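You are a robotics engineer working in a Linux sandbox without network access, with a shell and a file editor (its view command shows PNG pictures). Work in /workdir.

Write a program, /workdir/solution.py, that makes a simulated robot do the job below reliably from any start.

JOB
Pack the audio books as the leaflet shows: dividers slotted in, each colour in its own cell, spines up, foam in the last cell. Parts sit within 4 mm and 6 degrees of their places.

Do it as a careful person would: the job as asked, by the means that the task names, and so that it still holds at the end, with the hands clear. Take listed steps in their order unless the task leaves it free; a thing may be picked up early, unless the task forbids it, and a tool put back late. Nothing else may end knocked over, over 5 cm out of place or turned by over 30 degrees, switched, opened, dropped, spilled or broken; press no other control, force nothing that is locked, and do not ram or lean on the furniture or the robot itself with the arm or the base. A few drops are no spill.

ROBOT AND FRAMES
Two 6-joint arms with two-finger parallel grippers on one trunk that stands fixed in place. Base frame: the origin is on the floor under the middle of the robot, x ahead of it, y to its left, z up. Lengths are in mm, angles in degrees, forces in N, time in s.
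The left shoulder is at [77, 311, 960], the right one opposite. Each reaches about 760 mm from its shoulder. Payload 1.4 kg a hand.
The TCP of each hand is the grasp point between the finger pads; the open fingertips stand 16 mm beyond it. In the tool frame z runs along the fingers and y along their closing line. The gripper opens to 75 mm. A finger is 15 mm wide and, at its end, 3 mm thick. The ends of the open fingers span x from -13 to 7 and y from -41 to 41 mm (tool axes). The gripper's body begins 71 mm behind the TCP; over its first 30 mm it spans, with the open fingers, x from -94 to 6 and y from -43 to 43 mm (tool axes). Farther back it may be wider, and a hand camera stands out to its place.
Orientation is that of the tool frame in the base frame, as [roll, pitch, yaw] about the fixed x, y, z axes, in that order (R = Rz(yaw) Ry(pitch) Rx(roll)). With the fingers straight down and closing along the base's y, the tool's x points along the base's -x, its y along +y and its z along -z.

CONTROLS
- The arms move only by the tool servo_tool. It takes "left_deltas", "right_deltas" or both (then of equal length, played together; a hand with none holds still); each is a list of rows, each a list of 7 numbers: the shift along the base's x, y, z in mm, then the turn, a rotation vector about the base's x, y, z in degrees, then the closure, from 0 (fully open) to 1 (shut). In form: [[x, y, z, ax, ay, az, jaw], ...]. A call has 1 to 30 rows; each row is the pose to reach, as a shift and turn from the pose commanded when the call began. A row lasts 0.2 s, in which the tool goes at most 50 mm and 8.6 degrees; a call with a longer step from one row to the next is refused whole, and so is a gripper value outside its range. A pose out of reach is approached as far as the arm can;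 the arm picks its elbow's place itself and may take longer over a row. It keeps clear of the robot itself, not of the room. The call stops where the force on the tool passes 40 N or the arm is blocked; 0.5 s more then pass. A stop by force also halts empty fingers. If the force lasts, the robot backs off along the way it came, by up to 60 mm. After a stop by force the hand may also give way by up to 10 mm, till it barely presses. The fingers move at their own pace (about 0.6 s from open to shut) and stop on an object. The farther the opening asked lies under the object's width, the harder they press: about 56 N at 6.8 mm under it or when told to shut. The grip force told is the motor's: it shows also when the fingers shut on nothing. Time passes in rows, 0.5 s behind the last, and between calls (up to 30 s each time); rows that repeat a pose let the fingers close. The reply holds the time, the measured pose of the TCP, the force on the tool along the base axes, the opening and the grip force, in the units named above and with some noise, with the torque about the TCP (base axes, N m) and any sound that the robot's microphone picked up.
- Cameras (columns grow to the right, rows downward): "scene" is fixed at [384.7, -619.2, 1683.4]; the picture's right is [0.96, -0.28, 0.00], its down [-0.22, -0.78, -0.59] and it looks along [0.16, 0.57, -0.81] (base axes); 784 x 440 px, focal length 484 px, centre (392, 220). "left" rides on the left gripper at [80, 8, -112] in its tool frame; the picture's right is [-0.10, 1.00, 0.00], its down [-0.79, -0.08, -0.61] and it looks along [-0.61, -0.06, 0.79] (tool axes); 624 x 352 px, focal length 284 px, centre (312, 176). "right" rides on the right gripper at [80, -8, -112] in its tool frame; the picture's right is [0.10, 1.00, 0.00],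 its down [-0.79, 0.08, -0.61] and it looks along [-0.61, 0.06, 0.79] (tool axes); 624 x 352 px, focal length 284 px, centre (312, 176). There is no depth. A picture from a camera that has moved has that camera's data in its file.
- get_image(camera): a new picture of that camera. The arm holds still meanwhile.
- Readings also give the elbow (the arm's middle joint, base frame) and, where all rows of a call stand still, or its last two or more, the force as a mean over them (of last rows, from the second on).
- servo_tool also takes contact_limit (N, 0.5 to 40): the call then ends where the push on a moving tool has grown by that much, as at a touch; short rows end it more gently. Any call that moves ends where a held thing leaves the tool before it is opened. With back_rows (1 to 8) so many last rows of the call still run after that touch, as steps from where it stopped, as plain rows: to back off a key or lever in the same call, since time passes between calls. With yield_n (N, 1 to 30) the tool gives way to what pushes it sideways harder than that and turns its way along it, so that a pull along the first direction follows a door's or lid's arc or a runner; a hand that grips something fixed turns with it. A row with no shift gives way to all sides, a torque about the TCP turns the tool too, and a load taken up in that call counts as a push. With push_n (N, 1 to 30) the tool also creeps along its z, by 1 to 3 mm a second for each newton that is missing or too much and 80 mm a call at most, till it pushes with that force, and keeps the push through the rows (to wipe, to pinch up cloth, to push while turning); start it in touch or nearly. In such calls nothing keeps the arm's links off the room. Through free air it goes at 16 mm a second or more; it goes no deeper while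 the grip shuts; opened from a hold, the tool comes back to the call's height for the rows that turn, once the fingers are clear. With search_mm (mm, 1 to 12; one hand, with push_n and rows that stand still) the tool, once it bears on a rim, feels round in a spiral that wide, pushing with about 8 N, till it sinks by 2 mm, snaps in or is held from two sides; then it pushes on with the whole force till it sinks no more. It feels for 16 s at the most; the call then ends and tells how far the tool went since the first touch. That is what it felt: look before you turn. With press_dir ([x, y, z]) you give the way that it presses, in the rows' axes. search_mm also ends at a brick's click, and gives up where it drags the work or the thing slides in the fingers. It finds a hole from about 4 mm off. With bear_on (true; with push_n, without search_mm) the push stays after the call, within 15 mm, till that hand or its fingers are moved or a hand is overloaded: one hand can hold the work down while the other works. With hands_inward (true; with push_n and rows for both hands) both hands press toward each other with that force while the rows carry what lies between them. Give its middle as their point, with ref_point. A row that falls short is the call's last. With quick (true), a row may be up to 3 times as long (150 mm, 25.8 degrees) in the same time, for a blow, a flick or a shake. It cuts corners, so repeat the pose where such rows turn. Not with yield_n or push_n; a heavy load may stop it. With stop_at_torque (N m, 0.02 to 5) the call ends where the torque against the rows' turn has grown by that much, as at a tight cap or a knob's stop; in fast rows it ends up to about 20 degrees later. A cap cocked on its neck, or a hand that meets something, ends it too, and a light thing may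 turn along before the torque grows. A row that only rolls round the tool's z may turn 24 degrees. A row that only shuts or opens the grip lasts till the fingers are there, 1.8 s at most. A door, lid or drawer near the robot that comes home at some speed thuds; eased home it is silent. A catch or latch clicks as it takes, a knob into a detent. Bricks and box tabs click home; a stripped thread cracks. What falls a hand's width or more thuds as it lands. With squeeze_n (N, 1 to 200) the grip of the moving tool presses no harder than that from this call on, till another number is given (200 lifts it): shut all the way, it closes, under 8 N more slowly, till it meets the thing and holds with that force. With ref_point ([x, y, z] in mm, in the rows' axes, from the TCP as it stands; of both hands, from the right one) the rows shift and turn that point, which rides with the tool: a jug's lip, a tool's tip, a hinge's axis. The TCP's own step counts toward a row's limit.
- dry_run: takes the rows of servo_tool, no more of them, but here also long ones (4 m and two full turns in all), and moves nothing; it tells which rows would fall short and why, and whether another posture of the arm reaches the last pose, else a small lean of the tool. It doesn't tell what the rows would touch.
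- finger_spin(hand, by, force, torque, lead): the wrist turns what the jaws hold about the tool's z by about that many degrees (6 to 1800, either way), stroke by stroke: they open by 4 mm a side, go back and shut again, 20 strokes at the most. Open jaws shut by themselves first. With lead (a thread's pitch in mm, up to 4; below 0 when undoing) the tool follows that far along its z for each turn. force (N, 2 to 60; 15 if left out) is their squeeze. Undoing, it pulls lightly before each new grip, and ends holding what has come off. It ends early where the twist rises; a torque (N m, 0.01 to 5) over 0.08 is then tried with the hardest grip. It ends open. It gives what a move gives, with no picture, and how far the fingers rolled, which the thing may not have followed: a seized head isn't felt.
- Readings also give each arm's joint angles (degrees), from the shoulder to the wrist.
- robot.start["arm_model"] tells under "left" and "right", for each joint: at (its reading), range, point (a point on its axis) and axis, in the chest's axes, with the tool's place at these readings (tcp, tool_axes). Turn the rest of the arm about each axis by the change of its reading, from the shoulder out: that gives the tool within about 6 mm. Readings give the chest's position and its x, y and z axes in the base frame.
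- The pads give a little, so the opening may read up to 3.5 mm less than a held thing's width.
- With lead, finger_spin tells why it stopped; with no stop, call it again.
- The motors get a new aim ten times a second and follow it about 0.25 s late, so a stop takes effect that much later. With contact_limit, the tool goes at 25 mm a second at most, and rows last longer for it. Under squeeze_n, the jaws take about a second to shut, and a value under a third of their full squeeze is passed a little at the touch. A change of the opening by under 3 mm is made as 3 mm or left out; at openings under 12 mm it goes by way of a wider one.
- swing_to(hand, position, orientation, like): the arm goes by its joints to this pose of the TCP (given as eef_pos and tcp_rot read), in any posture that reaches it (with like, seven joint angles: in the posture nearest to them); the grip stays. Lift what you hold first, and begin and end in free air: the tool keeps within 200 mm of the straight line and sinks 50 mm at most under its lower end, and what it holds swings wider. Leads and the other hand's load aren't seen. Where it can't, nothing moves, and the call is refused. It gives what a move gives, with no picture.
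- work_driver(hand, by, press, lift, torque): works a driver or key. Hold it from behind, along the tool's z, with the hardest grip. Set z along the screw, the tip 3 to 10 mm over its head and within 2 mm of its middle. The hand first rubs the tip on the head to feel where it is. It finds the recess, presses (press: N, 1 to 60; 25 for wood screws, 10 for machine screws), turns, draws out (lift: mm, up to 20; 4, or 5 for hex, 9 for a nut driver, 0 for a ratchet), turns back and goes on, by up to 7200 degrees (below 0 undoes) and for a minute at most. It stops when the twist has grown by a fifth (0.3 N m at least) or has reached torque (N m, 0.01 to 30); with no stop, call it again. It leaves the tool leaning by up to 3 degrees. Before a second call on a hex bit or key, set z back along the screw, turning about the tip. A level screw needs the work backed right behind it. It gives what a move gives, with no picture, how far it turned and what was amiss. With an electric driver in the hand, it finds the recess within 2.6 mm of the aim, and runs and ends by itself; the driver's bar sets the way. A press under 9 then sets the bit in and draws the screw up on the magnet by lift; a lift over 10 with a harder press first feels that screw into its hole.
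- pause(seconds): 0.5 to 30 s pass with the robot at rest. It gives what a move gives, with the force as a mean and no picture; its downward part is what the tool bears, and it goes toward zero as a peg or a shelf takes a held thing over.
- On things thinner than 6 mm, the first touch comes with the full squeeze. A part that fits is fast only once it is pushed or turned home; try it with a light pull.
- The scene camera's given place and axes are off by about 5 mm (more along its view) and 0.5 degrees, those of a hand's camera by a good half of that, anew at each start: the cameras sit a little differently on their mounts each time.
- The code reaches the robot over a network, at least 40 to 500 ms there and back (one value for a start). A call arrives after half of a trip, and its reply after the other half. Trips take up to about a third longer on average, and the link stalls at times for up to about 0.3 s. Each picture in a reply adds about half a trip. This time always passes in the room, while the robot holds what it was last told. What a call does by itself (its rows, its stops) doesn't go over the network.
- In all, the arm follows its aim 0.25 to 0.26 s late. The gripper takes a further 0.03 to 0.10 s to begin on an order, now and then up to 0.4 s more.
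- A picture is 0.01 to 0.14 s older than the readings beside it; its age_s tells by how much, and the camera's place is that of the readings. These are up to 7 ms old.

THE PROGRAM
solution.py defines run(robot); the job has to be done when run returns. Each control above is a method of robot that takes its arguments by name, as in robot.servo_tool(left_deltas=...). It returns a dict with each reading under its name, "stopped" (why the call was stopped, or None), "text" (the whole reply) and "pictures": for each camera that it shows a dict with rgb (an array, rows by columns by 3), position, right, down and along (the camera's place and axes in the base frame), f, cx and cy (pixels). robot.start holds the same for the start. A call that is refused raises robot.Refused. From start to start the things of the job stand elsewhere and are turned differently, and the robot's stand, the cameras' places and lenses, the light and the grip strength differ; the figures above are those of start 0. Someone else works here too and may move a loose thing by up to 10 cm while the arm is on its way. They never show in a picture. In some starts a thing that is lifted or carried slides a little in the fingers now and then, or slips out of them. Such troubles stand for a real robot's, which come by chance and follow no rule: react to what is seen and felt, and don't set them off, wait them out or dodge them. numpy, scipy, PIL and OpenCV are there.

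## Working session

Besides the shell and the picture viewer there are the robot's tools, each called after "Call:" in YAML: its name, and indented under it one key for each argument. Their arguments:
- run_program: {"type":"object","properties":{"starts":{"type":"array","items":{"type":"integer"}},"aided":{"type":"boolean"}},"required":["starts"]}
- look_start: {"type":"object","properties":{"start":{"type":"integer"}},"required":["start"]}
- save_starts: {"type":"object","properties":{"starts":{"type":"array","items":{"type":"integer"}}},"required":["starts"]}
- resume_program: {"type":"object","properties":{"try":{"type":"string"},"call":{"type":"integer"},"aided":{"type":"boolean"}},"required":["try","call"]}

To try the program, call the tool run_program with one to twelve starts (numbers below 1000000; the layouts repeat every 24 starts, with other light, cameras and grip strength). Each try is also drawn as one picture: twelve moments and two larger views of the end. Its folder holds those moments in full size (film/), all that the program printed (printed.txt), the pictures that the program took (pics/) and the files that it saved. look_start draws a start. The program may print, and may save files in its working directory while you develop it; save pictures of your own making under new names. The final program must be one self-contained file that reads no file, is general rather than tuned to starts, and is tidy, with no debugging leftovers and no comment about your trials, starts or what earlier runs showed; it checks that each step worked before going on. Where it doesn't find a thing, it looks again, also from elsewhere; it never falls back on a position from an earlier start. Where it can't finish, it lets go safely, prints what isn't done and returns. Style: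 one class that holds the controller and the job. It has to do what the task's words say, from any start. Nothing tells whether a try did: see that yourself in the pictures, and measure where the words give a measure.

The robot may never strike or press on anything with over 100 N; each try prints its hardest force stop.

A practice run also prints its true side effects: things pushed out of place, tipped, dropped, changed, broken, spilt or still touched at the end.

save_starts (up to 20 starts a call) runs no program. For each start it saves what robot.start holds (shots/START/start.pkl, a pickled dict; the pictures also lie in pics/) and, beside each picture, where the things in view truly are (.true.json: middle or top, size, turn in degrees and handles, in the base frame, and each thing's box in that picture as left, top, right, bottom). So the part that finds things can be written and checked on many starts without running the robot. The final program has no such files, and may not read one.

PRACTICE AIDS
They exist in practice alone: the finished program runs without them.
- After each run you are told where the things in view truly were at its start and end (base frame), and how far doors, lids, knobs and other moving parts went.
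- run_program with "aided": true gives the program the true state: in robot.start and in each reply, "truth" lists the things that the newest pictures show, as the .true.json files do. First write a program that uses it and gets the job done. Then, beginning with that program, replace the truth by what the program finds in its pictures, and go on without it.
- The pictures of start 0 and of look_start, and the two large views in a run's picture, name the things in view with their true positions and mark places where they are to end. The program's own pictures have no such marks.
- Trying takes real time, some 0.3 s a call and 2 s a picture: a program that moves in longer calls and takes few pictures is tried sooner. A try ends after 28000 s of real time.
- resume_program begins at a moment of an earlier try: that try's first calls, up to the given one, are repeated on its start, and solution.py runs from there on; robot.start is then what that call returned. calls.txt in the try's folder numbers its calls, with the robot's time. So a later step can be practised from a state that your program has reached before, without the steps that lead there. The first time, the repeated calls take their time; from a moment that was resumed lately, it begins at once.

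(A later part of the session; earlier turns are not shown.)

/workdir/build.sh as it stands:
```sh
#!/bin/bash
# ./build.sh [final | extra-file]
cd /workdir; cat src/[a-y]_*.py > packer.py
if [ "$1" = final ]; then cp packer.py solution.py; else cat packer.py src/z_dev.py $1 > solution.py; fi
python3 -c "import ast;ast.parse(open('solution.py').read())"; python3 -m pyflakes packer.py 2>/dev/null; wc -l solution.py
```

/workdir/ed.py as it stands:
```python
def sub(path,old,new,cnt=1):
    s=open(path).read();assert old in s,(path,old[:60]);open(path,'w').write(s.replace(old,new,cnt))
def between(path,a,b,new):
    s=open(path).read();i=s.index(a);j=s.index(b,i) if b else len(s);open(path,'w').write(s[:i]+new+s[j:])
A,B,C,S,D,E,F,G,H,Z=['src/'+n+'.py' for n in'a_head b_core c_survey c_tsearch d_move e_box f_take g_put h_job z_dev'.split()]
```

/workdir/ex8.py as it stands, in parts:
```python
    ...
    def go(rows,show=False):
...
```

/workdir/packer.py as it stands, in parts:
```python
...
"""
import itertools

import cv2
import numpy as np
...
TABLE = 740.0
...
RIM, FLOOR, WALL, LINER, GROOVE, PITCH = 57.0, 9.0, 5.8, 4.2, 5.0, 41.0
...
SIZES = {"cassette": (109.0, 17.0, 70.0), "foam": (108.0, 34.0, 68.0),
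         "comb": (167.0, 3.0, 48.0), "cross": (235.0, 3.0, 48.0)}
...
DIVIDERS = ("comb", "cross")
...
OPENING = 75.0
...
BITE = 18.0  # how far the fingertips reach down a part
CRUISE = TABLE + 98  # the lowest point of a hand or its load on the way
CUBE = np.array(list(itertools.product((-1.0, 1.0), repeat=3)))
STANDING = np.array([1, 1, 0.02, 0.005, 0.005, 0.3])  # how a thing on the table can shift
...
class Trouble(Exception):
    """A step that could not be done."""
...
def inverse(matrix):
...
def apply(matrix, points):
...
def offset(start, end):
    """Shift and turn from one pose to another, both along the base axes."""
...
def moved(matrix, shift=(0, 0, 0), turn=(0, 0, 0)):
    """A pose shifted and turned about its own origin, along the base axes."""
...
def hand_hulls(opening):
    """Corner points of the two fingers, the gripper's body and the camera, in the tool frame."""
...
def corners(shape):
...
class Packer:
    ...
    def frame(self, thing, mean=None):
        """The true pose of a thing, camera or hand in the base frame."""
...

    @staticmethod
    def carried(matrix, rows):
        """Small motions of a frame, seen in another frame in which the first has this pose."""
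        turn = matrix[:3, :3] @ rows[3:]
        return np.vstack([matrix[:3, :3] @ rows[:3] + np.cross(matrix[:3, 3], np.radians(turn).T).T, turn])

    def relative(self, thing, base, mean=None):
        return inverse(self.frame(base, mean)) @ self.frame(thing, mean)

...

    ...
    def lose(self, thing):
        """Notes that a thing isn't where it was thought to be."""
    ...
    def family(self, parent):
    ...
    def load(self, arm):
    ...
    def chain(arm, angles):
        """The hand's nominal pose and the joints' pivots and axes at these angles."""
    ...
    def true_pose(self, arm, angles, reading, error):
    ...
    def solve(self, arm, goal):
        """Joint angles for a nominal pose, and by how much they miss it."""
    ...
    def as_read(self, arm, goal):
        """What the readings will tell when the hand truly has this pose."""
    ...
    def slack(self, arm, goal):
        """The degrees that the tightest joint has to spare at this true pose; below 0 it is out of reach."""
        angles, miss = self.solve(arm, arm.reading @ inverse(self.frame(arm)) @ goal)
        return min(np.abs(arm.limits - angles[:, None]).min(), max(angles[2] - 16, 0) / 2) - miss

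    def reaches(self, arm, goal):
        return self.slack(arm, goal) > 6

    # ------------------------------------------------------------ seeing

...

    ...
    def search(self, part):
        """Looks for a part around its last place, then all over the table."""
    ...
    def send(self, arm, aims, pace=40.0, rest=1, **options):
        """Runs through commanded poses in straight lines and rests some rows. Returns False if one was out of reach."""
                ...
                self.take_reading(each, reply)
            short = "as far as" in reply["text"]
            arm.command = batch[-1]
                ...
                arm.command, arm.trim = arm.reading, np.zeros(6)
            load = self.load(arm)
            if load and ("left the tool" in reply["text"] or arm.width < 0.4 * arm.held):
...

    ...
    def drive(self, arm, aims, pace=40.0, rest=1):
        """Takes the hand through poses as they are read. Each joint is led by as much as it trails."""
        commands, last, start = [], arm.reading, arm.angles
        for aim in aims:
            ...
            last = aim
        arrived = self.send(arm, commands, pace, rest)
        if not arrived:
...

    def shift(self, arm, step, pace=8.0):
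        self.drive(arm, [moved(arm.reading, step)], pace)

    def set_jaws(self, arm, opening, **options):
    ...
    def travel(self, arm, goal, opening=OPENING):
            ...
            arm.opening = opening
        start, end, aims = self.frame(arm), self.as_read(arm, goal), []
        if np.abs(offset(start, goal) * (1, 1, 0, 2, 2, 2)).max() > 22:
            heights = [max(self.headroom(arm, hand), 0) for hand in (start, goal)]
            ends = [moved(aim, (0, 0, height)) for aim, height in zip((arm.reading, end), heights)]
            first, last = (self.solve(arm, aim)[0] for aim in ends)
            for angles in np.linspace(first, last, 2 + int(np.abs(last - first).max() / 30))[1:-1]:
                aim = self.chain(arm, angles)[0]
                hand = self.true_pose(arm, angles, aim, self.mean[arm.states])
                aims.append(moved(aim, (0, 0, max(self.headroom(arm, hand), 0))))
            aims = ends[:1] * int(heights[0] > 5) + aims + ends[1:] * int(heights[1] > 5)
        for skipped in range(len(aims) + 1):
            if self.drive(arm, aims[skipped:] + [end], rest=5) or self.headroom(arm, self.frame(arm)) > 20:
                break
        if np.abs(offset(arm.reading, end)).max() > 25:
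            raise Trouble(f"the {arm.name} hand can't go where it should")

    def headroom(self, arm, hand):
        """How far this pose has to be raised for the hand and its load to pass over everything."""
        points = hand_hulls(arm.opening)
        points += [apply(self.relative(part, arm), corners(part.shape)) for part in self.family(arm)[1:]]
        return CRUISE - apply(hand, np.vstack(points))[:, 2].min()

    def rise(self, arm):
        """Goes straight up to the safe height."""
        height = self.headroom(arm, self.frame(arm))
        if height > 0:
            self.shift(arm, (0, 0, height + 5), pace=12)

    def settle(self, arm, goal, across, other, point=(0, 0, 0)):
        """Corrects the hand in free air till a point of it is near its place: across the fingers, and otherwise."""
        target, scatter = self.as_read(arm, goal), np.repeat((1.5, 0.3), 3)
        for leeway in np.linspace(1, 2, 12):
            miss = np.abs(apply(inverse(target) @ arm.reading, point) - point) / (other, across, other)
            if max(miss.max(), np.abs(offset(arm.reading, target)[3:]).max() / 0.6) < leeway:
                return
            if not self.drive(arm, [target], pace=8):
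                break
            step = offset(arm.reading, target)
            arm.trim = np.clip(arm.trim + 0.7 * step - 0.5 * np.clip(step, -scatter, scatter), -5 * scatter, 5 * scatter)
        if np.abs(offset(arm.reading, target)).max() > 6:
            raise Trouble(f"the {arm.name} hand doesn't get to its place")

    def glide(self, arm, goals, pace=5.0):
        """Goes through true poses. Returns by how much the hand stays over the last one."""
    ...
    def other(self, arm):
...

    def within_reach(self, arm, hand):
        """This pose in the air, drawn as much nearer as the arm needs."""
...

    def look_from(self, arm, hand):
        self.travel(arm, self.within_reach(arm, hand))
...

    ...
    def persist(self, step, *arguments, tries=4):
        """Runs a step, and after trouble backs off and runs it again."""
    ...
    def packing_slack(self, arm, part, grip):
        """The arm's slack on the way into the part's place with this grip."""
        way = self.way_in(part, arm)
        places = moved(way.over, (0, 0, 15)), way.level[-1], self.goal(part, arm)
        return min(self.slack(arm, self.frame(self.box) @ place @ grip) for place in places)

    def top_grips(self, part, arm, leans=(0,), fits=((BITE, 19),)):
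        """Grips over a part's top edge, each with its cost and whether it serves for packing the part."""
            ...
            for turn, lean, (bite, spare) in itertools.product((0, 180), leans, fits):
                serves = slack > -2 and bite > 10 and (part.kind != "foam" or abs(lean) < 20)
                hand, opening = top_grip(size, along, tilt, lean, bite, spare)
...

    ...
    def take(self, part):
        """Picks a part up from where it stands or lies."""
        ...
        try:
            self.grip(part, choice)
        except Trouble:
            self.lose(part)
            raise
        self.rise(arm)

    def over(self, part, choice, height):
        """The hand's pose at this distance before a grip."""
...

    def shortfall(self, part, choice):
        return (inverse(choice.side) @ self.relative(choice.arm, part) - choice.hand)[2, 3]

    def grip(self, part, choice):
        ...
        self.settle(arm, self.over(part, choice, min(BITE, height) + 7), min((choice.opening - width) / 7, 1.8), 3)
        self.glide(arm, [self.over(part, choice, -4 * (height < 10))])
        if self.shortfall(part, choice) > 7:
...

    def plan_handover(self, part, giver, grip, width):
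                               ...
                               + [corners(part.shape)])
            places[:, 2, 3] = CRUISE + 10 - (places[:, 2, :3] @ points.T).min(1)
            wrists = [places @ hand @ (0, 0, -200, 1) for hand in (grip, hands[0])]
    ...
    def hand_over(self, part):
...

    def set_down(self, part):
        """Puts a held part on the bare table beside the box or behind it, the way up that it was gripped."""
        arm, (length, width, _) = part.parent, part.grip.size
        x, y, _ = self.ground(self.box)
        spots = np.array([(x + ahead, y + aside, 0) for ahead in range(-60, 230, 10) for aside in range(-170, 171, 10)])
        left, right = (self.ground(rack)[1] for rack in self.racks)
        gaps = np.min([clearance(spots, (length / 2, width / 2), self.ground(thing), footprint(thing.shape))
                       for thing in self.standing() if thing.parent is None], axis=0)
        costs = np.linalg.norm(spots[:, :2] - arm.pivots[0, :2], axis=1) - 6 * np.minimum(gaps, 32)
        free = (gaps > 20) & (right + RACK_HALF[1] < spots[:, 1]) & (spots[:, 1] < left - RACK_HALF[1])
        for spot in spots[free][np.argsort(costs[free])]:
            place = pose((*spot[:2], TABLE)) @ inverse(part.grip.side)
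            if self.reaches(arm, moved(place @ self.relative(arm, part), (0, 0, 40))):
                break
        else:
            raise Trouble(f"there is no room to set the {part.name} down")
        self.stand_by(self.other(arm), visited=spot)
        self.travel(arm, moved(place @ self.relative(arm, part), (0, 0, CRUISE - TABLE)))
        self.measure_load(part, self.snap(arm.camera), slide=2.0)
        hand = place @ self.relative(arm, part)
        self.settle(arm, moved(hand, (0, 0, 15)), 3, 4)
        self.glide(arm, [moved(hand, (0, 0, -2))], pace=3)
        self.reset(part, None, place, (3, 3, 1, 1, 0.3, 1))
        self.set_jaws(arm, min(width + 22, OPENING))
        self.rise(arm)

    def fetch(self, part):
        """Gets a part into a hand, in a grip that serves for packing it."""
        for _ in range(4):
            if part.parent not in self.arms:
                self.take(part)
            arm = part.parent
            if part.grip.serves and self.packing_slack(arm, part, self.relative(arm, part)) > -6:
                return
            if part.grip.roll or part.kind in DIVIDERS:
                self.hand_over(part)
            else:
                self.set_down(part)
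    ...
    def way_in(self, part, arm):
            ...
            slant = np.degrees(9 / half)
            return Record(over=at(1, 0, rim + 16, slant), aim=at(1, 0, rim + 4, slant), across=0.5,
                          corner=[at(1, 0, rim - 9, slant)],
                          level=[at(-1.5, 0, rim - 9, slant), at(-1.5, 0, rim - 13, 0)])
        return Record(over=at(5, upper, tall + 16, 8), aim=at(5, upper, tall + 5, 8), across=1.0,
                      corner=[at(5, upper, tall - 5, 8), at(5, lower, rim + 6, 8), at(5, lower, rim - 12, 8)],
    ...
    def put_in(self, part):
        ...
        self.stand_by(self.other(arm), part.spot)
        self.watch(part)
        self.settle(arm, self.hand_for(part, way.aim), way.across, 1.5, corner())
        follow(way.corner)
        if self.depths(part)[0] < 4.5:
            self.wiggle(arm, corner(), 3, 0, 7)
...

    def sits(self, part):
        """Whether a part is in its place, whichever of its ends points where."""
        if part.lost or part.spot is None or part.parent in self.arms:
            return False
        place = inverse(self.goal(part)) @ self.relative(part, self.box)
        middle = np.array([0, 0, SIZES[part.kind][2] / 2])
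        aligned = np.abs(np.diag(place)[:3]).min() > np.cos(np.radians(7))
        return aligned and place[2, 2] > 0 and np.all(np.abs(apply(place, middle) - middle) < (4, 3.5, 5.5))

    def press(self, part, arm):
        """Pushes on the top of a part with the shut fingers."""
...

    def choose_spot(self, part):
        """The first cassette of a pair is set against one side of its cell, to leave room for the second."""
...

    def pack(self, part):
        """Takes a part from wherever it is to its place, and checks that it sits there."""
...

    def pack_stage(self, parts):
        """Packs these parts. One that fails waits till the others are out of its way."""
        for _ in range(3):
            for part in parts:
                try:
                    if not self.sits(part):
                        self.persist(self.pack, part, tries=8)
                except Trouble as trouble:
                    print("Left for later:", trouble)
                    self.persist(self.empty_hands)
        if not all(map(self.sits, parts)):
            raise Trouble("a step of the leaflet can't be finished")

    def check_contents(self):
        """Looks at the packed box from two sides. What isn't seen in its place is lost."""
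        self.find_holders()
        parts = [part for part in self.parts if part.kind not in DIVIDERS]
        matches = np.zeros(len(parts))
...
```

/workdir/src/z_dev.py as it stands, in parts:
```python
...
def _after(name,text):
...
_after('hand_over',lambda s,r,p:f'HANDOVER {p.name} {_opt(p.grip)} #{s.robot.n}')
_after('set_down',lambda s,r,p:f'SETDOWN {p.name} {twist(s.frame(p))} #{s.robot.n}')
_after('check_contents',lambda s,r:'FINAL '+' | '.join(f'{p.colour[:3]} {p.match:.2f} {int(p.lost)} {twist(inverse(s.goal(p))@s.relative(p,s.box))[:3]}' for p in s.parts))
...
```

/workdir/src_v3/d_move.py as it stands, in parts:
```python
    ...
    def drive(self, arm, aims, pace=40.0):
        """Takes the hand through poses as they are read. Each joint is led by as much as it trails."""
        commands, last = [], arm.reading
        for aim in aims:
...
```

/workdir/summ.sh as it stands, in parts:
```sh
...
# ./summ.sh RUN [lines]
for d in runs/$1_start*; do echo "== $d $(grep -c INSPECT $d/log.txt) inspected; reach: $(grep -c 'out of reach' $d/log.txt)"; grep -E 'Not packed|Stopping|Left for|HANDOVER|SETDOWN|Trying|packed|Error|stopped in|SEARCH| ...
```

```bash
cd /workdir && cat runs/021_start100/log.txt | cut -c1-420
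```

```text
TRIAL 0 cmd [559.3 132.2 825.9] read [560.5 130.2 833. ] [ 19.6  57.   53.4  52.  100.2  29.7]
   TEXT ["left joints allow a turn about the tool's z of: [0.0, -90.0]"]
  rows [[559.3 132.2 837.9]
 [559.3 132.2 921.9]] read [556.8 132.7 922.9] [ 19.5  63.5  19.9  80.2 100.2  29.8]
   TEXT ["left joints allow a turn about the tool's z of: [0.0, -90.0]"]
  rest [557.7 132.7 912.2] [ 19.4  65.   19.4  80.1 100.2  29.8]
   TEXT ["left joints allow a turn about the tool's z of: [150.0, -90.0]"]
  back [458.7 171.4 921.2] lead [0.4 0.5 4.9] => command after short was [559.1 131.9 926.1]  minus reading [ 1.4 -0.8 13.9]
TRIAL 1 cmd [539.5 132.2 826.1] read [542.2 133.2 824.7] [ 20.2  54.9  59.   51.2 101.1  30.6]
   TEXT ["left hand out of reach, approached as far as the arm can: row 4 (row 4: the arm can't take that pose from this posture; short by 4.0 mm and 0.0 degrees)", "left joints allow a turn about the tool's z of: [0.0, -90.0]"]
  rows [[551.5 132.2 826.1]
 [635.5 132.2 826.1]] read [582.5 132.9 823.7] [ 18.8  76.9  16.1  72.4 101.   29.6]
   TEXT ["left joints allow a turn about the tool's z of: [0.0, -90.0]"]
  rest [580.  133.7 807.6] [ 18.8  78.9  15.6  72.3 101.   29.6]
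   TEXT ["left joints allow a turn about the tool's z of: [150.0, -90.0]"]
  back [482.7 170.8 824.2] lead [1.5 0.2 5.4] => command after short was [584.2 131.  829.6]  minus reading [ 4.2 -2.7 22. ]
TRIAL 2 cmd [539.5 132.2 826.1] read [539.1 135.  821.8] [ 20.2  53.1  63.   48.1 101.2  30.3]
   TEXT ["left hand out of reach, approached as far as the arm can: row 2 (row 2: the arm can't take that pose from this posture; short by 11.0 mm and 0.0 degrees)", "left joints allow a turn about the tool's z of: [0.0, -90.0]"]
  rows [[569.5 132.2 826.1]
 [659.5 132.2 826.1]] read [584.1 132.2 819.9] [ 18.9  76.3  18.2  70.7 101.2  29.3]
   TEXT ["left joints allow a turn about the tool's z of: [0.0, -90.0]"]
  rest [583.7 132.9 809.5] [ 18.9  78.2  16.7  70.8 101.2  29.3]
   TEXT ["left joints allow a turn about the tool's z of: [150.0, -90.0]"]
  back [490.5 171.4 826.8] lead [1.5 0.3 5.5] => command after short was [592.  131.7 832.3]  minus reading [ 8.3 -1.2 22.8]
TRIAL 3 cmd [559.5 132.1 855.9] read [557.3 134.  848.9] [ 19.4  59.6  44.5  61.2 100.3  29.9]
   TEXT ["left hand out of reach, approached as far as the arm can: row 6 (row 6: the arm can't take that pose from this posture; short by 11.0 mm and 0.0 degrees)", "left joints allow a turn about the tool's z of: [0.0, -10.0]"]
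  rows [[565.5 132.1 849.9]
 [607.5 132.1 807.9]] read [578.6 135.2 811.3] [ 18.5  78.5  15.4  73.1 100.3  29.3]
   TEXT ["left joints allow a turn about the tool's z of: [0.0, -10.0]"]
  rest [580.9 134.2 810.6] [ 18.5  78.4  15.9  72.2 100.3  29.3]
   TEXT ["left joints allow a turn about the tool's z of: [150.0, -90.0]"]
  back [517.8 155.6 840.1] lead [1.5 0.  6.1] => command after short was [619.3 115.6 846.2]  minus reading [ 38.4 -18.6  35.6]
Traceback (most recent call last):
  File "solution.py", line 2032, in run
    try: _main(Packer(_Tap(robot)))
         ~~~~~^^^^^^^^^^^^^^^^^^^^^
  File "solution.py", line 2042, in _main
    P.travel(arm,hand_pose((450,200,900),0,20))
    ~~~~~~~~^^^^^^^^^^^^^^^^^^^^^^^^^^^^^^^^^^^
  File "solution.py", line 1239, in travel
    raise Trouble(f"the {arm.name} hand can't go where it should")
<run_path>.Trouble: the left hand can't go where it should
```

```bash
cd /workdir && grep -v '^      ' runs/020_start101/log.txt | awk '/GRIP green/{c++} c>=1' | head -48 | cut -c1-200; grep INSPECT runs/020_start10[123]/log.txt | grep cassette | awk '{print $2,$4,$5,$6,$7,$8,$9,$10,$11,$12}' | head -50
```

```text
GRIP green cassette left at=[ 0.   0.  68.5] tilt=5 lean=0 roll=0 open=36 serves=True cost=5 #383
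   closed 16.2
   shift [-75.  336.8 101.4] [ 34.  336.5 101.4] #391
   seen [-108.1   53.7   92. ] [ -0.1  54.7 106.4] in hand [ -2.6  -0.5  64.5   0.  175.3   0.6] #394
   settle [-107.9   55.9   83.4] [ 0.  56.3 98.6] #396
   glide [-109.6   56.4   43. ] [-1.6 57.  57.5] #397
   seen [-109.    56.7   43.1] [-1.1 57.6 57.9] in hand [ -2.7  -0.6  64.5   0.1 175.3   0.7] #399
   glide [-112.7   53.8   31.9] [-3.7 55.  33.7] #400
   seen [-113.4   52.5   31.9] [-4.4 53.6 33.1] in hand [ -2.7  -0.6  64.7   0.2 175.    0.7] #402
   glide [-113.2   50.1   12.9] [-4.2 50.2 12.7] #403
   seen [-111.6   51.9   12.4] [-2.6 52.  13.3] in hand [ -2.6  -0.6  64.3   0.1 175.5   0.7] #405
INSPECT green cassette m=0.83 [ 1.2  0.6  0.5  0.2 -0.5  0. ] True #409
GRIP green cassette right at=[-12.    0.   69.4] tilt=18 lean=0 roll=0 open=36 serves=True cost=18 #409
   closed 16.2
   shift [  50.3 -176.4   90.7] [ 159.2 -178.2   88.3] #416
   seen [-102.2   64.6   71.3] [ 3.5 66.3 98. ] in hand [ -6.7   0.   80.6   0.3 168.6   0.2] #419
   settle [-108.1   72.    83. ] [-0.1 71.9 97.7] #421
   glide [-103.1   74.9   75.3] [ 4.3 74.9 93.9] #422
   wiggle [-101.3   75.9   76.1] [ 5.9 75.6 95.4] #423
   seen [-105.6   76.3   77.9] [ 2.7 76.5 90.3] in hand [ -7.7   0.   81.3   0.5 164.9   0.2] #425
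Trying again: the green cassette caught on the rim
   shift [-105.4   76.4  102.6] [  2.9  76.5 115. ] #426
   seen [-107.5   72.6   95.7] [  0.7  72.1 108.8] in hand [ -8.4  -0.3  81.4   0.4 163.9   0.5] #429
   settle [-107.4   71.1   82.8] [ 0.5 71.2 97.7] #430
   glide [-96.5  70.3  70.2] [10.7 69.7 90. ] #431
   wiggle [-94.1  70.3  71.4] [12.9 69.8 92.4] #432
   seen [-106.    69.9   77.4] [ 3.  70.  80.8] in hand [-10.   -0.3  80.8   0.4 154.5   0.7] #434
Trying again: the green cassette caught on the rim
   shift [-105.4   69.8  102.1] [  3.6  69.9 105.4] #435
   seen [-109.9   72.5   92.8] [ -1.9  72.8 107.1] in hand [-11.2  -0.3  80.6   0.5 154.2   0.6] #438
   settle [-108.3   71.5   82.9] [-0.3 71.6 97.8] #440
   glide [-96.8  73.3  70.9] [10.2 73.1 91.5] #441
   wiggle [-93.7  74.3  72.1] [13.  73.7 94.3] #442
   seen [-104.8   75.8   76.9] [ 3.8 75.8 86. ] in hand [-11.8  -0.   79.8   0.3 147.1   0.7] #444
Trying again: the green cassette caught on the rim
   shift [-105.3   75.6  101.6] [  3.3  75.7 110.4] #445
   seen [-107.2   71.4   95.1] [  0.9  71.3 109. ] in hand [-13.9  -0.   79.5   0.2 146.6   0.7] #448
   settle [-108.    71.8   85.3] [ -0.   71.9 100. ] #449
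   glide [-95.9  75.5  73.8] [11.1 75.  94.7] #450
   wiggle [-90.7  78.9  75.8] [15.8 77.5 99.1] #451
   seen [-95.4  79.6  76.4] [11.9 79.  95.5] in hand [-12.3  -0.1  79.1   0.3 144.3   0.7] #453
Trying again: the green cassette caught on the rim
   shift [-95.9  79.5 103. ] [ 11.4  78.9 121.9] #454
   seen [-108.    70.9   95.8] [  0.3  70.6 108.4] in hand [-14.5  -0.1  78.9   0.2 142.9   0.8] #457
   settle [-107.7   70.5   82.7] [ 0.3 70.5 97.6] #459
   glide [-94.2  77.5  74.8] [12.6 76.5 96.5] #460
   wiggle [-89.9  85.   73.7] [16.5 82.8 97.5] #461
   seen [-93.7  85.8  72.3] [13.3 84.5 93.2] in hand [-13.   -0.1  79.3   0.3 141.4   0.8] #463
red m=0.81 [-0.7 1. 1.1 1.1 -0.1 -0.3] True #176
red m=0.74 [-2.2 -0.3 -1.2 0.2 0.6 0.4] True #202
yellow m=0.77 [0.2 0.3 0.9 1.5 0.2 0.3] True #228
yellow m=0.67 [ 0.3 -0. 1.7 -1.6 -0.5 0. ]
blue m=0.78 [-0.5 0.6 0.7 1. 0.1 0. ] True
blue m=0.81 [ 0.1 0. -1.2 -0.5 -0.4 0.2] True
white m=0.86 [ 0. 1.5 0.5 -0.2 -0.2 0.2] True
white m=0.94 [ 0.5 -0.1 0.2 -1.1 0.1 -0. ]
green m=0.83 [ 1.2 0.6 0.5 0.2 -0.5 0. ]
orange m=0.79 [ 1.1 -0.7 -0.9 -1.1 0.4 -0.6] True
orange m=0.83 [-0.3 0.4 -0.7 0.1 0. 0.2] True #558
purple m=0.85 [ 1.9 1.5 0.8 1.6 -0.1 -0.1] True
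purple m=0.86 [-0.1 -1.1 0.5 -0.7 -0.4 -0.1] True #605
red m=0.68 [ 1.1 0.6 -0.9 0.2 -0.2 0.1] True
red m=0.71 [-0.5 -0.1 -2.5 0.4 0.1 0.2] True #218
yellow m=0.73 [1.1 1.3 0.5 0.2 0.5 0.4] True #244
yellow m=0.70 [-1.5 0.4 -0.9 0.1 -0.4 0.4] True #270
blue m=0.75 [-0.2 0.2 1. 1. -0. -0.2] True #297
blue m=0.86 [ 0.3 0.5 -1.7 -0.6 -0.4 0. ]
white m=0.87 [ 0.2 1.4 0.6 -0.1 0.2 0. ]
white m=0.73 [ 1.1 0.2 -0.8 -0.6 0.2 -0.1] True
green m=0.81 [-0.1 0.6 0.7 1.2 0.3 -0. ] True
green m=0.92 [ 0.5 0.2 -1.8 0.5 -0.2 0.1] True
orange m=0.76 [ 0. -1.1 -1.1 -1.1 0.2 -0.2] True
orange m=0.90 [ 0.6 0. -2.3 -1.8 -0.3 0.7] True
purple m=0.84 [-0.2 0.9 1. 0.7 0.3 -0. ] True
purple m=0.86 [-0.4 -0.8 0.3 -1.2 -0.1 -0. ] True
red m=0.75 [0. 1.7 0.6 0.5 0.7 0.2] True #184
red m=0.84 [-0.1 -0.2 -2. 2.8 -0. -0.1] True #210
yellow m=0.78 [-0.3 1.2 0.8 0.9 0. -0.1] True #234
yellow m=0.95 [ 0.3 0. -0.3 1.4 -0.2 -0.4] True
blue m=0.82 [0.3 0.5 0.3 1.3 0.2 0. ] True
blue m=0.69 [-0.4 -0.5 2.3 -1.7 0.1 -0.2] True #313
white m=0.96 [ 0.4 1.6 0.3 -0.5 0. 0.1] True
white m=0.96 [-0.3 0.5 1. -0.6 0.3 -0.1] True #364
green m=0.77 [0.6 0.4 1. 1.1 0.5 0.3] True #389
green m=0.92 [ 0.1 0.7 0.2 0.6 -0.3 -0.4] True
orange m=0.90 [ 0.3 0.8 0.5 0.3 -0.2 -0.1] True
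orange m=0.90 [ 0.1 0.9 -0.3 0.8 0.1 -0.3] True
purple m=0.84 [1.2 0.8 1.1 1.5 0.4 0.3] True #494
purple m=0.91 [-0.2 -1.1 0.1 -1.3 0.3 -0.1] True #517
```

```bash
cd /workdir && cat > an2.py <<'EOF'
import glob,re,numpy as np,sys
n=0
for f in sorted(glob.glob('runs/*/log.txt')):
    if int(f[5:8])<int(sys.argv[1]): continue
    cur=None
    for l in open(f):
        if l.startswith('GRIP') and 'none' not in l:
            m=re.search(r'tilt=(-?\d+)',l);a=re.search(r'along=(-?\d+)',l) or re.search(r'at=\[ *(-?[\d.]+)',l)
            cur=[l.split()[1],l.split()[2],int(m[1]),float(a[1]),0] if m and a else None
        elif cur and l.startswith('   seen') and 'in hand' in l:
            v=np.array(l.split('in hand')[1].split('[')[1].split(']')[0].split(),float)
            H=48 if cur[0] in('comb','cross') else 68 if cur[0]=='foam' else 70
            t=np.radians(cur[2]);nom=H-18+16*np.cos(t)+7*np.sin(t);tilt=180-v[4] if v[4]>0 else -180-v[4]
            if cur[4]==0: n+=1
            if abs(v[2]-nom)>5.5 or abs(tilt-cur[2])>6: print(f[5:-8],cur[0],'watch',cur[4],'dz %.1f dx %.1f dtilt %.1f'%(v[2]-nom,v[0]-cur[3],tilt-cur[2]));cur=None;continue
            cur[4]+=1
print(n)
EOF
python3 an2.py 5 | head -60
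```

```text
010_start55 cross watch 2 dz 5.7 dx 0.6 dtilt -0.4
010_start55 red watch 0 dz 10.1 dx -0.5 dtilt 0.0
010_start55 blue watch 7 dz 7.2 dx -0.9 dtilt 4.3
010_start55 orange watch 0 dz 9.0 dx -1.0 dtilt -2.3
010_start58 cross watch 0 dz 11.1 dx -1.4 dtilt 6.0
010_start58 red watch 2 dz 5.5 dx -0.9 dtilt 4.0
010_start58 yellow watch 0 dz 8.3 dx -1.0 dtilt -0.3
010_start58 blue watch 0 dz 7.5 dx -2.8 dtilt 3.3
010_start58 purple watch 0 dz 8.5 dx -1.8 dtilt -1.2
010_start58 purple watch 1 dz 5.6 dx -0.9 dtilt -0.1
010_start58 foam watch 0 dz -17.0 dx 2.0 dtilt 1.7
010_start68 red watch 2 dz 6.0 dx 1.9 dtilt 0.0
010_start68 red watch 0 dz 5.7 dx 0.3 dtilt -0.3
010_start68 yellow watch 3 dz 5.7 dx 3.5 dtilt -0.1
010_start68 yellow watch 0 dz 6.1 dx -0.2 dtilt -0.2
010_start68 white watch 0 dz 6.6 dx 0.1 dtilt 0.6
010_start68 green watch 10 dz 0.2 dx 0.6 dtilt -7.3
010_start68 foam watch 0 dz -12.8 dx -1.0 dtilt 0.3
014_start49 cross watch 1 dz 0.1 dx -4.3 dtilt 13.5
014_start58 yellow watch 0 dz -7.9 dx 0.2 dtilt 2.2
014_start58 blue watch 0 dz -7.0 dx 0.1 dtilt -0.1
014_start58 foam watch 0 dz -16.0 dx -3.1 dtilt 0.6
014_start58 foam watch 0 dz -8.0 dx -2.7 dtilt -0.1
014_start68 yellow watch 0 dz -6.2 dx 0.4 dtilt -0.4
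014_start68 white watch 0 dz -6.6 dx 1.3 dtilt -0.4
015_start13 comb watch 3 dz -6.0 dx -2.6 dtilt 0.3
015_start13 yellow watch 0 dz -6.8 dx 1.8 dtilt -1.7
015_start13 white watch 0 dz -5.6 dx 0.6 dtilt 0.6
015_start2 comb watch 3 dz -6.0 dx -2.6 dtilt -1.2
015_start5 green watch 0 dz -7.1 dx -2.4 dtilt -0.6
020_start101 white watch 1 dz 5.8 dx -0.2 dtilt 3.6
020_start101 green watch 0 dz 11.2 dx 5.3 dtilt -6.6
020_start101 green watch 3 dz -0.1 dx -3.3 dtilt 14.1
020_start101 green watch 1 dz 1.8 dx -0.7 dtilt 7.3
020_start102 cross watch 0 dz 1.4 dx -3.9 dtilt 12.0
020_start102 red watch 0 dz 16.6 dx 2.8 dtilt 1.2
020_start102 foam watch 1 dz 7.1 dx -0.0 dtilt -3.9
201
```

```bash
cd /workdir && cat > /tmp/e2.py <<'EOF'
from ed import *
sub(A,"import itertools\n","import itertools\nimport re\n")
sub(A,"CRUISE = TABLE + 98  # the lowest point of a hand or its load on the way\n","CRUISE = TABLE + 98  # the lowest point of a hand on the way\nSLIDE = 18.0  # a load is carried this much higher, as it may slide down between the fingers\n")
sub(B,"max(angles[2] - 16, 0) / 2) - miss","(angles[2] - 22) / 2.7) - miss")
between(B,"    def reaches(self, arm, goal):","    # ------------------------------------------------------------ seeing",'''    def reaches(self, arm, goal, spare=6):
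        return self.slack(arm, goal) > spare

''')
between(D,'''            short = "as far as" in reply["text"]''','''            load = self.load(arm)''','''            short = re.search(r"as far as.*?rows? (\\d+).*?short by ([\\d.]+) mm", reply["text"])
            arm.command = batch[-1]
            if reply["stopped"]:
                arm.command = arm.reading
            elif short:
                row = batch[int(short[1]) - 1]
                arm.command = moved(row, float(short[2]) * self.inward(arm, row))
''')
sub(D,'''    @staticmethod
    def deltas(''','''    @staticmethod
    def inward(arm, hand):
        """The level direction from a hand's pose to its shoulder."""
        way = (arm.pivots[0] - hand[:3, 3]) * (1, 1, 0)
        return way / np.linalg.norm(way)

    @staticmethod
    def deltas(''')
sub(D,"commands, last, start = [], arm.reading, arm.angles","commands, last = [], arm.reading")
between(D,"        arrived = self.send(arm, commands, pace, rest)","    def shift(",'''        return self.send(arm, commands, pace, rest)

''')
between(D,"        start, end, aims = self.frame(arm), self.as_read(arm, goal), []","    def settle(",'''        start, end, aims = self.frame(arm), self.as_read(arm, goal), []
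        if np.abs(offset(start, goal) * (1, 1, 0, 2, 2, 2)).max() > 22:
            ends = [self.as_read(arm, self.lifted(arm, hand)) for hand in (start, goal)]
            first, last = (self.solve(arm, aim)[0] for aim in ends)
            for angles in np.linspace(first, last, 2 + int(np.abs(last - first).max() / 30))[1:-1]:
                hand = self.true_pose(arm, angles, self.chain(arm, angles)[0], self.mean[arm.states])
                aims.append(self.as_read(arm, self.lifted(arm, hand)))
            low = [self.headroom(arm, hand) > 5 for hand in (start, goal)]
            aims = ends[:1] * int(low[0]) + aims + ends[1:] * int(low[1])
        for skipped in range(len(aims) + 1):
            arrived = self.drive(arm, aims[skipped:] + [end], rest=5)
            if arrived or self.headroom(arm, self.frame(arm)) > 20 + SLIDE * bool(self.load(arm)):
                break
        miss = offset(arm.reading, end)
        if np.abs(miss).max() > (45 if arrived else 25):
            raise Trouble(f"the {arm.name} hand can't go where it should")
        if arrived and np.abs(miss).max() > 7:
            arm.command = moved(arm.command, -miss[:3], -miss[3:])
            self.drive(arm, [end], rest=3)

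    def headroom(self, arm, hand):
        """How far this pose has to be raised for the hand and its load to pass over everything."""
        points = [apply(hand, np.vstack(hand_hulls(arm.opening)))]
        points += [apply(hand @ self.relative(part, arm), corners(part.shape)) - (0, 0, SLIDE)
                   for part in self.family(arm)[1:]]
        return CRUISE - np.vstack(points)[:, 2].min()

    def lifted(self, arm, hand):
        """This pose at the safe height or above, and as much nearer as the arm needs there."""
        return self.within_reach(arm, moved(hand, (0, 0, max(self.headroom(arm, hand), 0))), spare=2)

    def rise(self, arm):
        """Goes up to the safe height: straight, as far as the arm can."""
        hand = self.frame(arm)
        height = self.headroom(arm, hand)
        if height > 0:
            self.glide(arm, [self.within_reach(arm, moved(hand, (0, 0, up)), spare=0)
                             for up in (min(height, 50), height + 5)], pace=12)

''')
between(D,"    def within_reach(","    def look_from(",'''    def within_reach(self, arm, hand, spare=6):
        """This pose in the air, drawn as much nearer as the arm needs, and lower where it is high up."""
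        for _ in range(20):
            if self.reaches(arm, hand, spare):
                break
            hand = moved(hand, 10 * self.inward(arm, hand) - (0, 0, 4 * (self.headroom(arm, hand) < -30)))
        return hand

''')
# ---- taking
sub(F,"places = moved(way.over, (0, 0, 15)), way.level[-1]","places = way.over, way.level[-1]")
sub(F,'''        try:
            self.grip(part, choice)
        except Trouble:
            self.lose(part)
''','''        try:
            self.line_up(part, choice)
            self.grip(part, choice)
        except Trouble:
            self.lose(part)
''')
between(F,"    def shortfall(self","        self.glide(arm, [self.over(part, choice, -4",'''    def line_up(self, part, choice):
        """Brings the open fingers exactly in front of a part that has just been measured."""
        _, width, height = choice.size
        self.settle(choice.arm, self.over(part, choice, min(BITE, height) + 7), min((choice.opening - width) / 7, 1.8), 3)

    def shortfall(self, part, choice):
        return (inverse(choice.side) @ self.relative(choice.arm, part) - choice.hand)[2, 3]

    def grip(self, part, choice):
        """Takes the open fingers down around a part, and shuts them."""
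        arm, (_, width, height) = choice.arm, choice.size
''')
sub(F,"            self.grip(part, choice)\n        except Trouble:\n            self.withdraw","            self.line_up(part, choice)\n            self.grip(part, choice)\n        except Trouble:\n            self.withdraw")
sub(F,"places[:, 2, 3] = CRUISE + 10 -","places[:, 2, 3] = CRUISE + SLIDE -")
sub(F,'''    def set_down(self, part):
        """Puts a held part on the bare table beside the box or behind it, the way up that it was gripped."""''','''    def rest_on_table(self, part):
        """Lowers a held part onto the bare table beside the box or behind it, the way up that it was gripped."""''')
sub(F,"(0, 0, CRUISE - TABLE)))\n        self.measure_load","(0, 0, CRUISE + SLIDE - TABLE - 30)))\n        self.measure_load")
between(F,"        self.set_jaws(arm, min(width + 22, OPENING))",None,'''
    def set_down(self, part):
        arm = part.parent
        self.rest_on_table(part)
        self.set_jaws(arm, min(part.grip.size[1] + 22, OPENING))
        self.rise(arm)

    def regrip(self, part):
        """Rests a divider on the table and shifts the fingers on it. It would fall over if it were let go."""
        arm = part.parent
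        self.rest_on_table(part)
        self.set_jaws(arm, 12)
        self.grip(part, min(self.top_grips(part, arm), key=lambda option: option.cost))
        self.rise(arm)

    def well_held(self, part):
        """Whether the grip on a part serves for packing it, as the part now sits between the fingers."""
        hand = self.relative(part.parent, part)
        bite = SIZES[part.kind][2] - apply(hand, hand_hulls(0)[0])[:, 2].min()
        return (part.grip.serves and bite > 7 and abs(hand[0, 2] - part.grip.hand[0, 2]) < 0.25
                and self.packing_slack(part.parent, part, hand) > -4)

    def fetch(self, part):
        """Gets a part into a hand, in a grip that serves for packing it."""
        for _ in range(4):
            if part.parent not in self.arms:
                self.take(part)
            if self.well_held(part):
                return
            if part.grip.roll:
                self.hand_over(part)
            elif part.kind in DIVIDERS:
                self.regrip(part)
            else:
                self.set_down(part)
        raise Trouble(f"no grip on the {part.name} serves for packing it")
''')
sub(F,"serves = slack > -2 and","serves = slack > -1 and")
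# ---- putting
sub(G,"over=at(1, 0, rim + 16, slant)","over=at(1, 0, rim + 30, slant)")
sub(G,"over=at(5, upper, tall + 16, 8)","over=at(5, upper, tall + 34, 8)")
sub(G,'''        self.watch(part)
        self.settle(''','''        self.watch(part)
        if not self.well_held(part):
            raise Trouble(f"the {part.name} has slid between the fingers")
        self.settle(''')
between(G,"    def sits(self, part):","    def press(",'''    def sits(self, part):
        """Whether a part is in its place, whichever of its ends points where. A cassette may be on either side."""
        if part.lost or part.spot is None or part.parent in self.arms:
            return False
        place, middle = self.relative(part, self.box), (0, 0, SIZES[part.kind][2] / 2)
        miss = np.abs(apply(place, middle) - middle - (*part.cell, FLOOR)) - (0, 9.4 * (part.kind == "cassette"), 0)
        turn = (inverse(self.goal(part)) @ place)[:3, :3]
        return min(abs(turn[0, 0]), turn[2, 2]) > np.cos(np.radians(7)) and np.all(np.abs(miss) < (4, 3.8, 5.5))

''')
# ---- job
between(H,"    def choose_spot","    def pack(",'''    def mates(self, part):
        """The other cassette of the same colour, if it is in its place."""
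        return [other for other in self.parts if other is not part and other.colour == part.colour
                and other.kind == "cassette" and self.sits(other)]

    def choose_spot(self, part):
        """The first cassette of a pair is set against one side of its cell, to leave room for the second."""
        plan = self.label_side * np.array([10.3, -5, -5]) * (part.kind == "cassette")
        for mate in self.mates(part):
            plan = np.sign(part.cell[1] - self.relative(mate, self.box)[1, 3]) * np.array([8.5, 1.7, -1.5])
        part.spot, part.lanes = part.cell + (0, plan[0]), plan[1:]

''')
between(H,"    def pack_stage","    def check_contents",'''    def pack_stage(self, parts):
        """Packs these parts. One that fails waits for the others; what is in its cell is then looked at again."""
        for _ in range(4):
            for part in sorted(parts, key=lambda part: not part.lost):
                try:
                    if not self.sits(part):
                        self.persist(self.pack, part, tries=10 if part.kind in DIVIDERS else 4)
                except Trouble as trouble:
                    print("Left for later:", trouble)
                    if part.parent in self.arms:
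                        for mate in self.mates(part):
                            self.lose(mate)
                    self.persist(self.empty_hands)
        if not all(map(self.sits, parts)):
            raise Trouble("a step of the leaflet can't be finished")

''')
sub(Z,"_after('set_down'","_after('regrip',lambda s,r,p:f'REGRIP {p.name} {_opt(p.grip)} #{s.robot.n}')\n_after('set_down'")
EOF
python3 /tmp/e2.py && sed -i 's/HANDOVER|/HANDOVER|REGRIP|/' summ.sh && ./build.sh && grep -h '!! ' runs/*/log.txt | sed 's/.*!! call [0-9]* [0-9.]* //; s/\[\[.*//; s/[0-9.]\+/N/g; s/left\|right/X/g' | sort | uniq -c | sort -rn | cut -c1-260
```

```text
2084 solution.py
    184 None stops so far: N, the hardest at N N
    113 X hand out of reach, approached as far as the arm can: row N (row N: the arm would meet the other arm; short by N mm and N degrees) 
     82 None stops so far: N
     34 X hand out of reach, approached as far as the arm can: row N (row N: joint N at its end (N is at the shoulder); short by N mm and N degrees) 
     32 X hand out of reach, approached as far as the arm can: row N (row N: the arm can't take that pose from this posture; short by N mm and N degrees) 
     24 None X hand out of reach, approached as far as the arm can: row N (row N: joint N at its end (N is at the shoulder); short by N mm and N degrees) | stops so far: N, the hardest at N N
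     19 None X hand out of reach, approached as far as the arm can: row N (row N: the arm can't take that pose from this posture; short by N mm and N degrees) | stops so far: N
      6 stopped in row N (X hand): the held thing X the tool; the commanded pose is now the measured one 
      6 X hand out of reach, approached as far as the arm can: row N (row N: the arm is stretched; short by N mm and N degrees) 
      4 stopped in row N (X hand): the held thing X the tool; the commanded pose is now the measured one stopped in row N (X hand): the held thing X the tool; the commanded pose is now the measured one
      4 None X hand out of reach, approached as far as the arm can: row N (row N: the arm can't take that pose from this posture; short by N mm and N degrees)
      2 None X hand out of reach, approached as far as the arm can: row N (row N: joint N at its end (N is at the shoulder); short by N mm and N degrees)
      1 the X forearm leant on something, up to N N 
      1 stopped in row N (X hand): the force on the tool passed its limit at N N (the readings are from after the stop); the commanded pose is now the measured one stops so far: N, the hardest at N N | stopped in row N (X hand): the force on the tool passed it
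      1 stopped in row N (X hand): the arm was blocked; the commanded pose is now the measured one stops so far: N | stopped in row N (X hand): the arm was blocked; the commanded pose is now the measured one
      1 stopped in row N (X hand): the arm was blocked; the commanded pose is now the measured one 
```

```bash
cd /workdir && cat > /tmp/e3.py <<'EOF'
from ed import *
between(D,'''            short = re.search(''','''            load = self.load(arm)''','''            short = re.search(r"as far as\\D*(\\d+)(?:.*?short by ([\\d.]+) mm)?", reply["text"])
            arm.command = batch[-1]
            if reply["stopped"]:
                arm.command, arm.trim = arm.reading, np.zeros(6)
            elif short:
                row = batch[min(int(short[1]), len(batch)) - 1]
                arm.command = moved(row, float(short[2] or 0) * self.inward(arm, row))
''')
EOF
python3 /tmp/e3.py && ./build.sh; grep -l 'forearm leant' runs/*/log.txt
```

```text
2084 solution.py
runs/015_start2/log.txt
```

Call:
run_program:
  starts: [100,101,58,106]

```text
start 100: the program ran to its end; ended at 1466 s after 682 calls; force stops 0; side effects: none; picture: runs/022_start100/film.png
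truly, at the start (base frame, mm): cassette box middle [619.0, 57.0, 768.0], turned -78.0 degrees; comb divider middle [445.0, 442.0, 770.0], turned 0.0 degrees; cross divider middle [445.0, 482.0, 770.0], turned 0.0 degrees; cross divider middle [445.0, -282.0, 770.0], turned 0.0 degrees; cross divider middle [445.0, -322.0, 770.0], turned 0.0 degrees; boxed cassette middle [379.0, -155.0, 781.0], turned -90.0 degrees; boxed cassette middle [511.0, 395.0, 781.0], turned -90.0 degrees; boxed cassette middle [511.0, -235.0, 781.0], turned -90.0 degrees; boxed cassette middle [511.0, 355.0, 781.0], turned -90.0 degrees; boxed cassette middle [379.0, -195.0, 781.0], turned -90.0 degrees; boxed cassette middle [379.0, 395.0, 781.0], turned -90.0 degrees; boxed cassette middle [379.0, -235.0, 781.0], turned -90.0 degrees; boxed cassette middle [511.0, 315.0, 781.0], turned -90.0 degrees; boxed cassette middle [379.0, 355.0, 781.0], turned -90.0 degrees; boxed cassette middle [511.0, -155.0, 781.0], turned -90.0 degrees; boxed cassette middle [379.0, -115.0, 781.0], turned -90.0 degrees
truly, at the end (base frame, mm): cassette box middle [394.0, 21.0, 768.0], turned -93.0 degrees; comb divider middle [395.0, 21.0, 773.0], turned -93.0 degrees; cross divider middle [395.0, 20.0, 773.0], turned -3.0 degrees; cross divider middle [393.0, -21.0, 773.0], turned -3.0 degrees; boxed cassette middle [454.0, 86.0, 784.0], turned -92.0 degrees; boxed cassette middle [455.0, 69.0, 784.0], turned -92.0 degrees; boxed cassette middle [454.0, 45.0, 784.0], turned -93.0 degrees; boxed cassette middle [453.0, 28.0, 784.0], turned -93.0 degrees; boxed cassette middle [452.0, 5.0, 784.0], turned -93.0 degrees; boxed cassette middle [451.0, -13.0, 784.0], turned -93.0 degrees; boxed cassette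 middle [448.0, -34.0, 784.0], turned -93.0 degrees; boxed cassette middle [448.0, -52.0, 784.0], turned -93.0 degrees; boxed cassette middle [340.0, 74.0, 784.0], turned -93.0 degrees; boxed cassette middle [339.0, 91.0, 784.0], turned -93.0 degrees; boxed cassette middle [337.0, 34.0, 784.0], turned -93.0 degrees; boxed cassette middle [339.0, 53.0, 784.0], turned -93.0 degrees

start 101: the program ran to its end; ended at 584 s after 313 calls; force stops 0; side effects: tapes blue0 is still touched; picture: runs/022_start101/film.png
truly, at the start (base frame, mm): cassette box middle [635.0, 62.0, 768.0], turned -108.0 degrees; comb divider middle [495.0, 442.0, 770.0], turned 0.0 degrees; cross divider middle [495.0, 482.0, 770.0], turned 0.0 degrees; cross divider middle [495.0, -282.0, 770.0], turned 0.0 degrees; cross divider middle [495.0, -322.0, 770.0], turned 0.0 degrees; boxed cassette middle [429.0, -155.0, 781.0], turned -90.0 degrees; boxed cassette middle [561.0, 395.0, 781.0], turned -90.0 degrees; boxed cassette middle [561.0, -235.0, 781.0], turned -90.0 degrees; boxed cassette middle [561.0, 355.0, 781.0], turned -90.0 degrees; boxed cassette middle [429.0, -195.0, 781.0], turned -90.0 degrees; boxed cassette middle [429.0, 395.0, 781.0], turned -90.0 degrees; boxed cassette middle [429.0, -235.0, 781.0], turned -90.0 degrees; boxed cassette middle [561.0, 315.0, 781.0], turned -90.0 degrees; boxed cassette middle [429.0, 355.0, 781.0], turned -90.0 degrees; boxed cassette middle [561.0, -155.0, 781.0], turned -90.0 degrees; boxed cassette middle [429.0, -115.0, 781.0], turned -90.0 degrees
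truly, at the end (base frame, mm): cassette box middle [454.0, 23.0, 768.0], turned -88.0 degrees; comb divider middle [453.0, 23.0, 773.0], turned -88.0 degrees; cross divider middle [452.0, 64.0, 773.0], turned 2.0 degrees; cross divider middle [454.0, 23.0, 773.0], turned 2.0 degrees; cross divider middle [456.0, -19.0, 773.0], turned 2.0 degrees; boxed cassette middle [511.0, 95.0, 784.0], turned -88.0 degrees; boxed cassette middle [511.0, 77.0, 784.0], turned -88.0 degrees; boxed cassette middle [512.0, 55.0, 784.0], turned -88.0 degrees; boxed cassette middle [513.0, 35.0, 784.0], turned -88.0 degrees; boxed cassette middle [429.0, -192.0, 899.0], turned -90.0 degrees; boxed cassette middle [511.0, -7.0, 784.0], turned -88.0 degrees; boxed cassette middle [429.0, -235.0, 781.0], turned -90.0 degrees; boxed cassette middle [561.0, 315.0, 781.0], turned -90.0 degrees; boxed cassette middle [429.0, 355.0, 781.0], turned -90.0 degrees; boxed cassette middle [561.0, -155.0, 781.0], turned -90.0 degrees; boxed cassette middle [429.0, -115.0, 781.0], turned -90.0 degrees

start 58: the program ran to its end; ended at 1101 s after 707 calls; force stops 0; side effects: tapes red1 is still touched; tapes yellow0 is still touched; picture: runs/022_start58/film.png
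truly, at the start (base frame, mm): cassette box middle [636.0, 51.0, 768.0], turned -91.0 degrees; comb divider middle [495.0, 442.0, 770.0], turned 0.0 degrees; cross divider middle [495.0, 482.0, 770.0], turned 0.0 degrees; cross divider middle [495.0, -282.0, 770.0], turned 0.0 degrees; cross divider middle [495.0, -322.0, 770.0], turned 0.0 degrees; boxed cassette middle [429.0, -155.0, 781.0], turned -90.0 degrees; boxed cassette middle [561.0, 395.0, 781.0], turned -90.0 degrees; boxed cassette middle [561.0, -235.0, 781.0], turned -90.0 degrees; boxed cassette middle [561.0, 355.0, 781.0], turned -90.0 degrees; boxed cassette middle [429.0, -195.0, 781.0], turned -90.0 degrees; boxed cassette middle [429.0, 395.0, 781.0], turned -90.0 degrees; boxed cassette middle [429.0, -235.0, 781.0], turned -90.0 degrees; boxed cassette middle [561.0, 315.0, 781.0], turned -90.0 degrees; boxed cassette middle [429.0, 355.0, 781.0], turned -90.0 degrees; boxed cassette middle [561.0, -155.0, 781.0], turned -90.0 degrees; boxed cassette middle [429.0, -115.0, 781.0], turned -90.0 degrees
truly, at the end (base frame, mm): cassette box middle [452.0, 24.0, 768.0], turned -88.0 degrees; comb divider middle [452.0, 25.0, 773.0], turned -88.0 degrees; cross divider middle [451.0, 64.0, 773.0], turned 2.0 degrees; cross divider middle [452.0, 24.0, 773.0], turned 2.0 degrees; cross divider middle [454.0, -16.0, 773.0], turned 2.0 degrees; boxed cassette middle [507.0, 95.0, 784.0], turned -86.0 degrees; boxed cassette middle [509.0, 78.0, 784.0], turned -86.0 degrees; boxed cassette middle [511.0, 52.0, 784.0], turned -88.0 degrees; boxed cassette middle [510.0, 35.0, 784.0], turned -88.0 degrees; boxed cassette middle [429.0, -195.0, 781.0], turned -90.0 degrees; boxed cassette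 middle [429.0, 395.0, 781.0], turned -90.0 degrees; boxed cassette middle [429.0, -235.0, 781.0], turned -90.0 degrees; boxed cassette middle [561.0, 315.0, 781.0], turned -90.0 degrees; boxed cassette middle [429.0, 355.0, 781.0], turned -90.0 degrees; boxed cassette middle [561.0, -155.0, 781.0], turned -90.0 degrees; boxed cassette middle [429.0, -115.0, 781.0], turned -90.0 degrees

start 106: the program ran to its end; ended at 608 s after 359 calls; force stops 0; side effects: tapes comb is still touched; picture: runs/022_start106/film.png
truly, at the start (base frame, mm): cassette box middle [636.0, 51.0, 768.0], turned -91.0 degrees; comb divider middle [495.0, 442.0, 770.0], turned 0.0 degrees; cross divider middle [495.0, 482.0, 770.0], turned 0.0 degrees; cross divider middle [495.0, -282.0, 770.0], turned 0.0 degrees; cross divider middle [495.0, -322.0, 770.0], turned 0.0 degrees; boxed cassette middle [429.0, -155.0, 781.0], turned -90.0 degrees; boxed cassette middle [561.0, 395.0, 781.0], turned -90.0 degrees; boxed cassette middle [561.0, -235.0, 781.0], turned -90.0 degrees; boxed cassette middle [561.0, 355.0, 781.0], turned -90.0 degrees; boxed cassette middle [429.0, -195.0, 781.0], turned -90.0 degrees; boxed cassette middle [429.0, 395.0, 781.0], turned -90.0 degrees; boxed cassette middle [429.0, -235.0, 781.0], turned -90.0 degrees; boxed cassette middle [561.0, 315.0, 781.0], turned -90.0 degrees; boxed cassette middle [429.0, 355.0, 781.0], turned -90.0 degrees; boxed cassette middle [561.0, -155.0, 781.0], turned -90.0 degrees; boxed cassette middle [429.0, -115.0, 781.0], turned -90.0 degrees
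truly, at the end (base frame, mm): cassette box middle [452.0, 20.0, 768.0], turned -90.0 degrees; comb divider middle [407.0, 178.0, 798.0], turned 0.0 degrees; cross divider middle [546.0, 373.0, 770.0], turned -22.0 degrees; cross divider middle [495.0, -282.0, 770.0], turned 0.0 degrees; cross divider middle [495.0, -322.0, 770.0], turned 0.0 degrees; boxed cassette middle [429.0, -155.0, 781.0], turned -90.0 degrees; boxed cassette middle [574.0, 270.0, 781.0], turned -112.0 degrees; boxed cassette middle [561.0, -235.0, 781.0], turned -90.0 degrees; boxed cassette middle [559.0, 233.0, 781.0], turned -112.0 degrees; boxed cassette middle [429.0, -195.0, 781.0], turned -90.0 degrees; boxed cassette middle [452.0, 321.0, 781.0], turned -112.0 degrees; boxed cassette middle [429.0, -235.0, 781.0], turned -90.0 degrees; boxed cassette middle [544.0, 196.0, 781.0], turned -112.0 degrees; boxed cassette middle [437.0, 284.0, 781.0], turned -112.0 degrees; boxed cassette middle [561.0, -155.0, 781.0], turned -90.0 degrees; boxed cassette middle [429.0, -115.0, 781.0], turned -90.0 degrees
```

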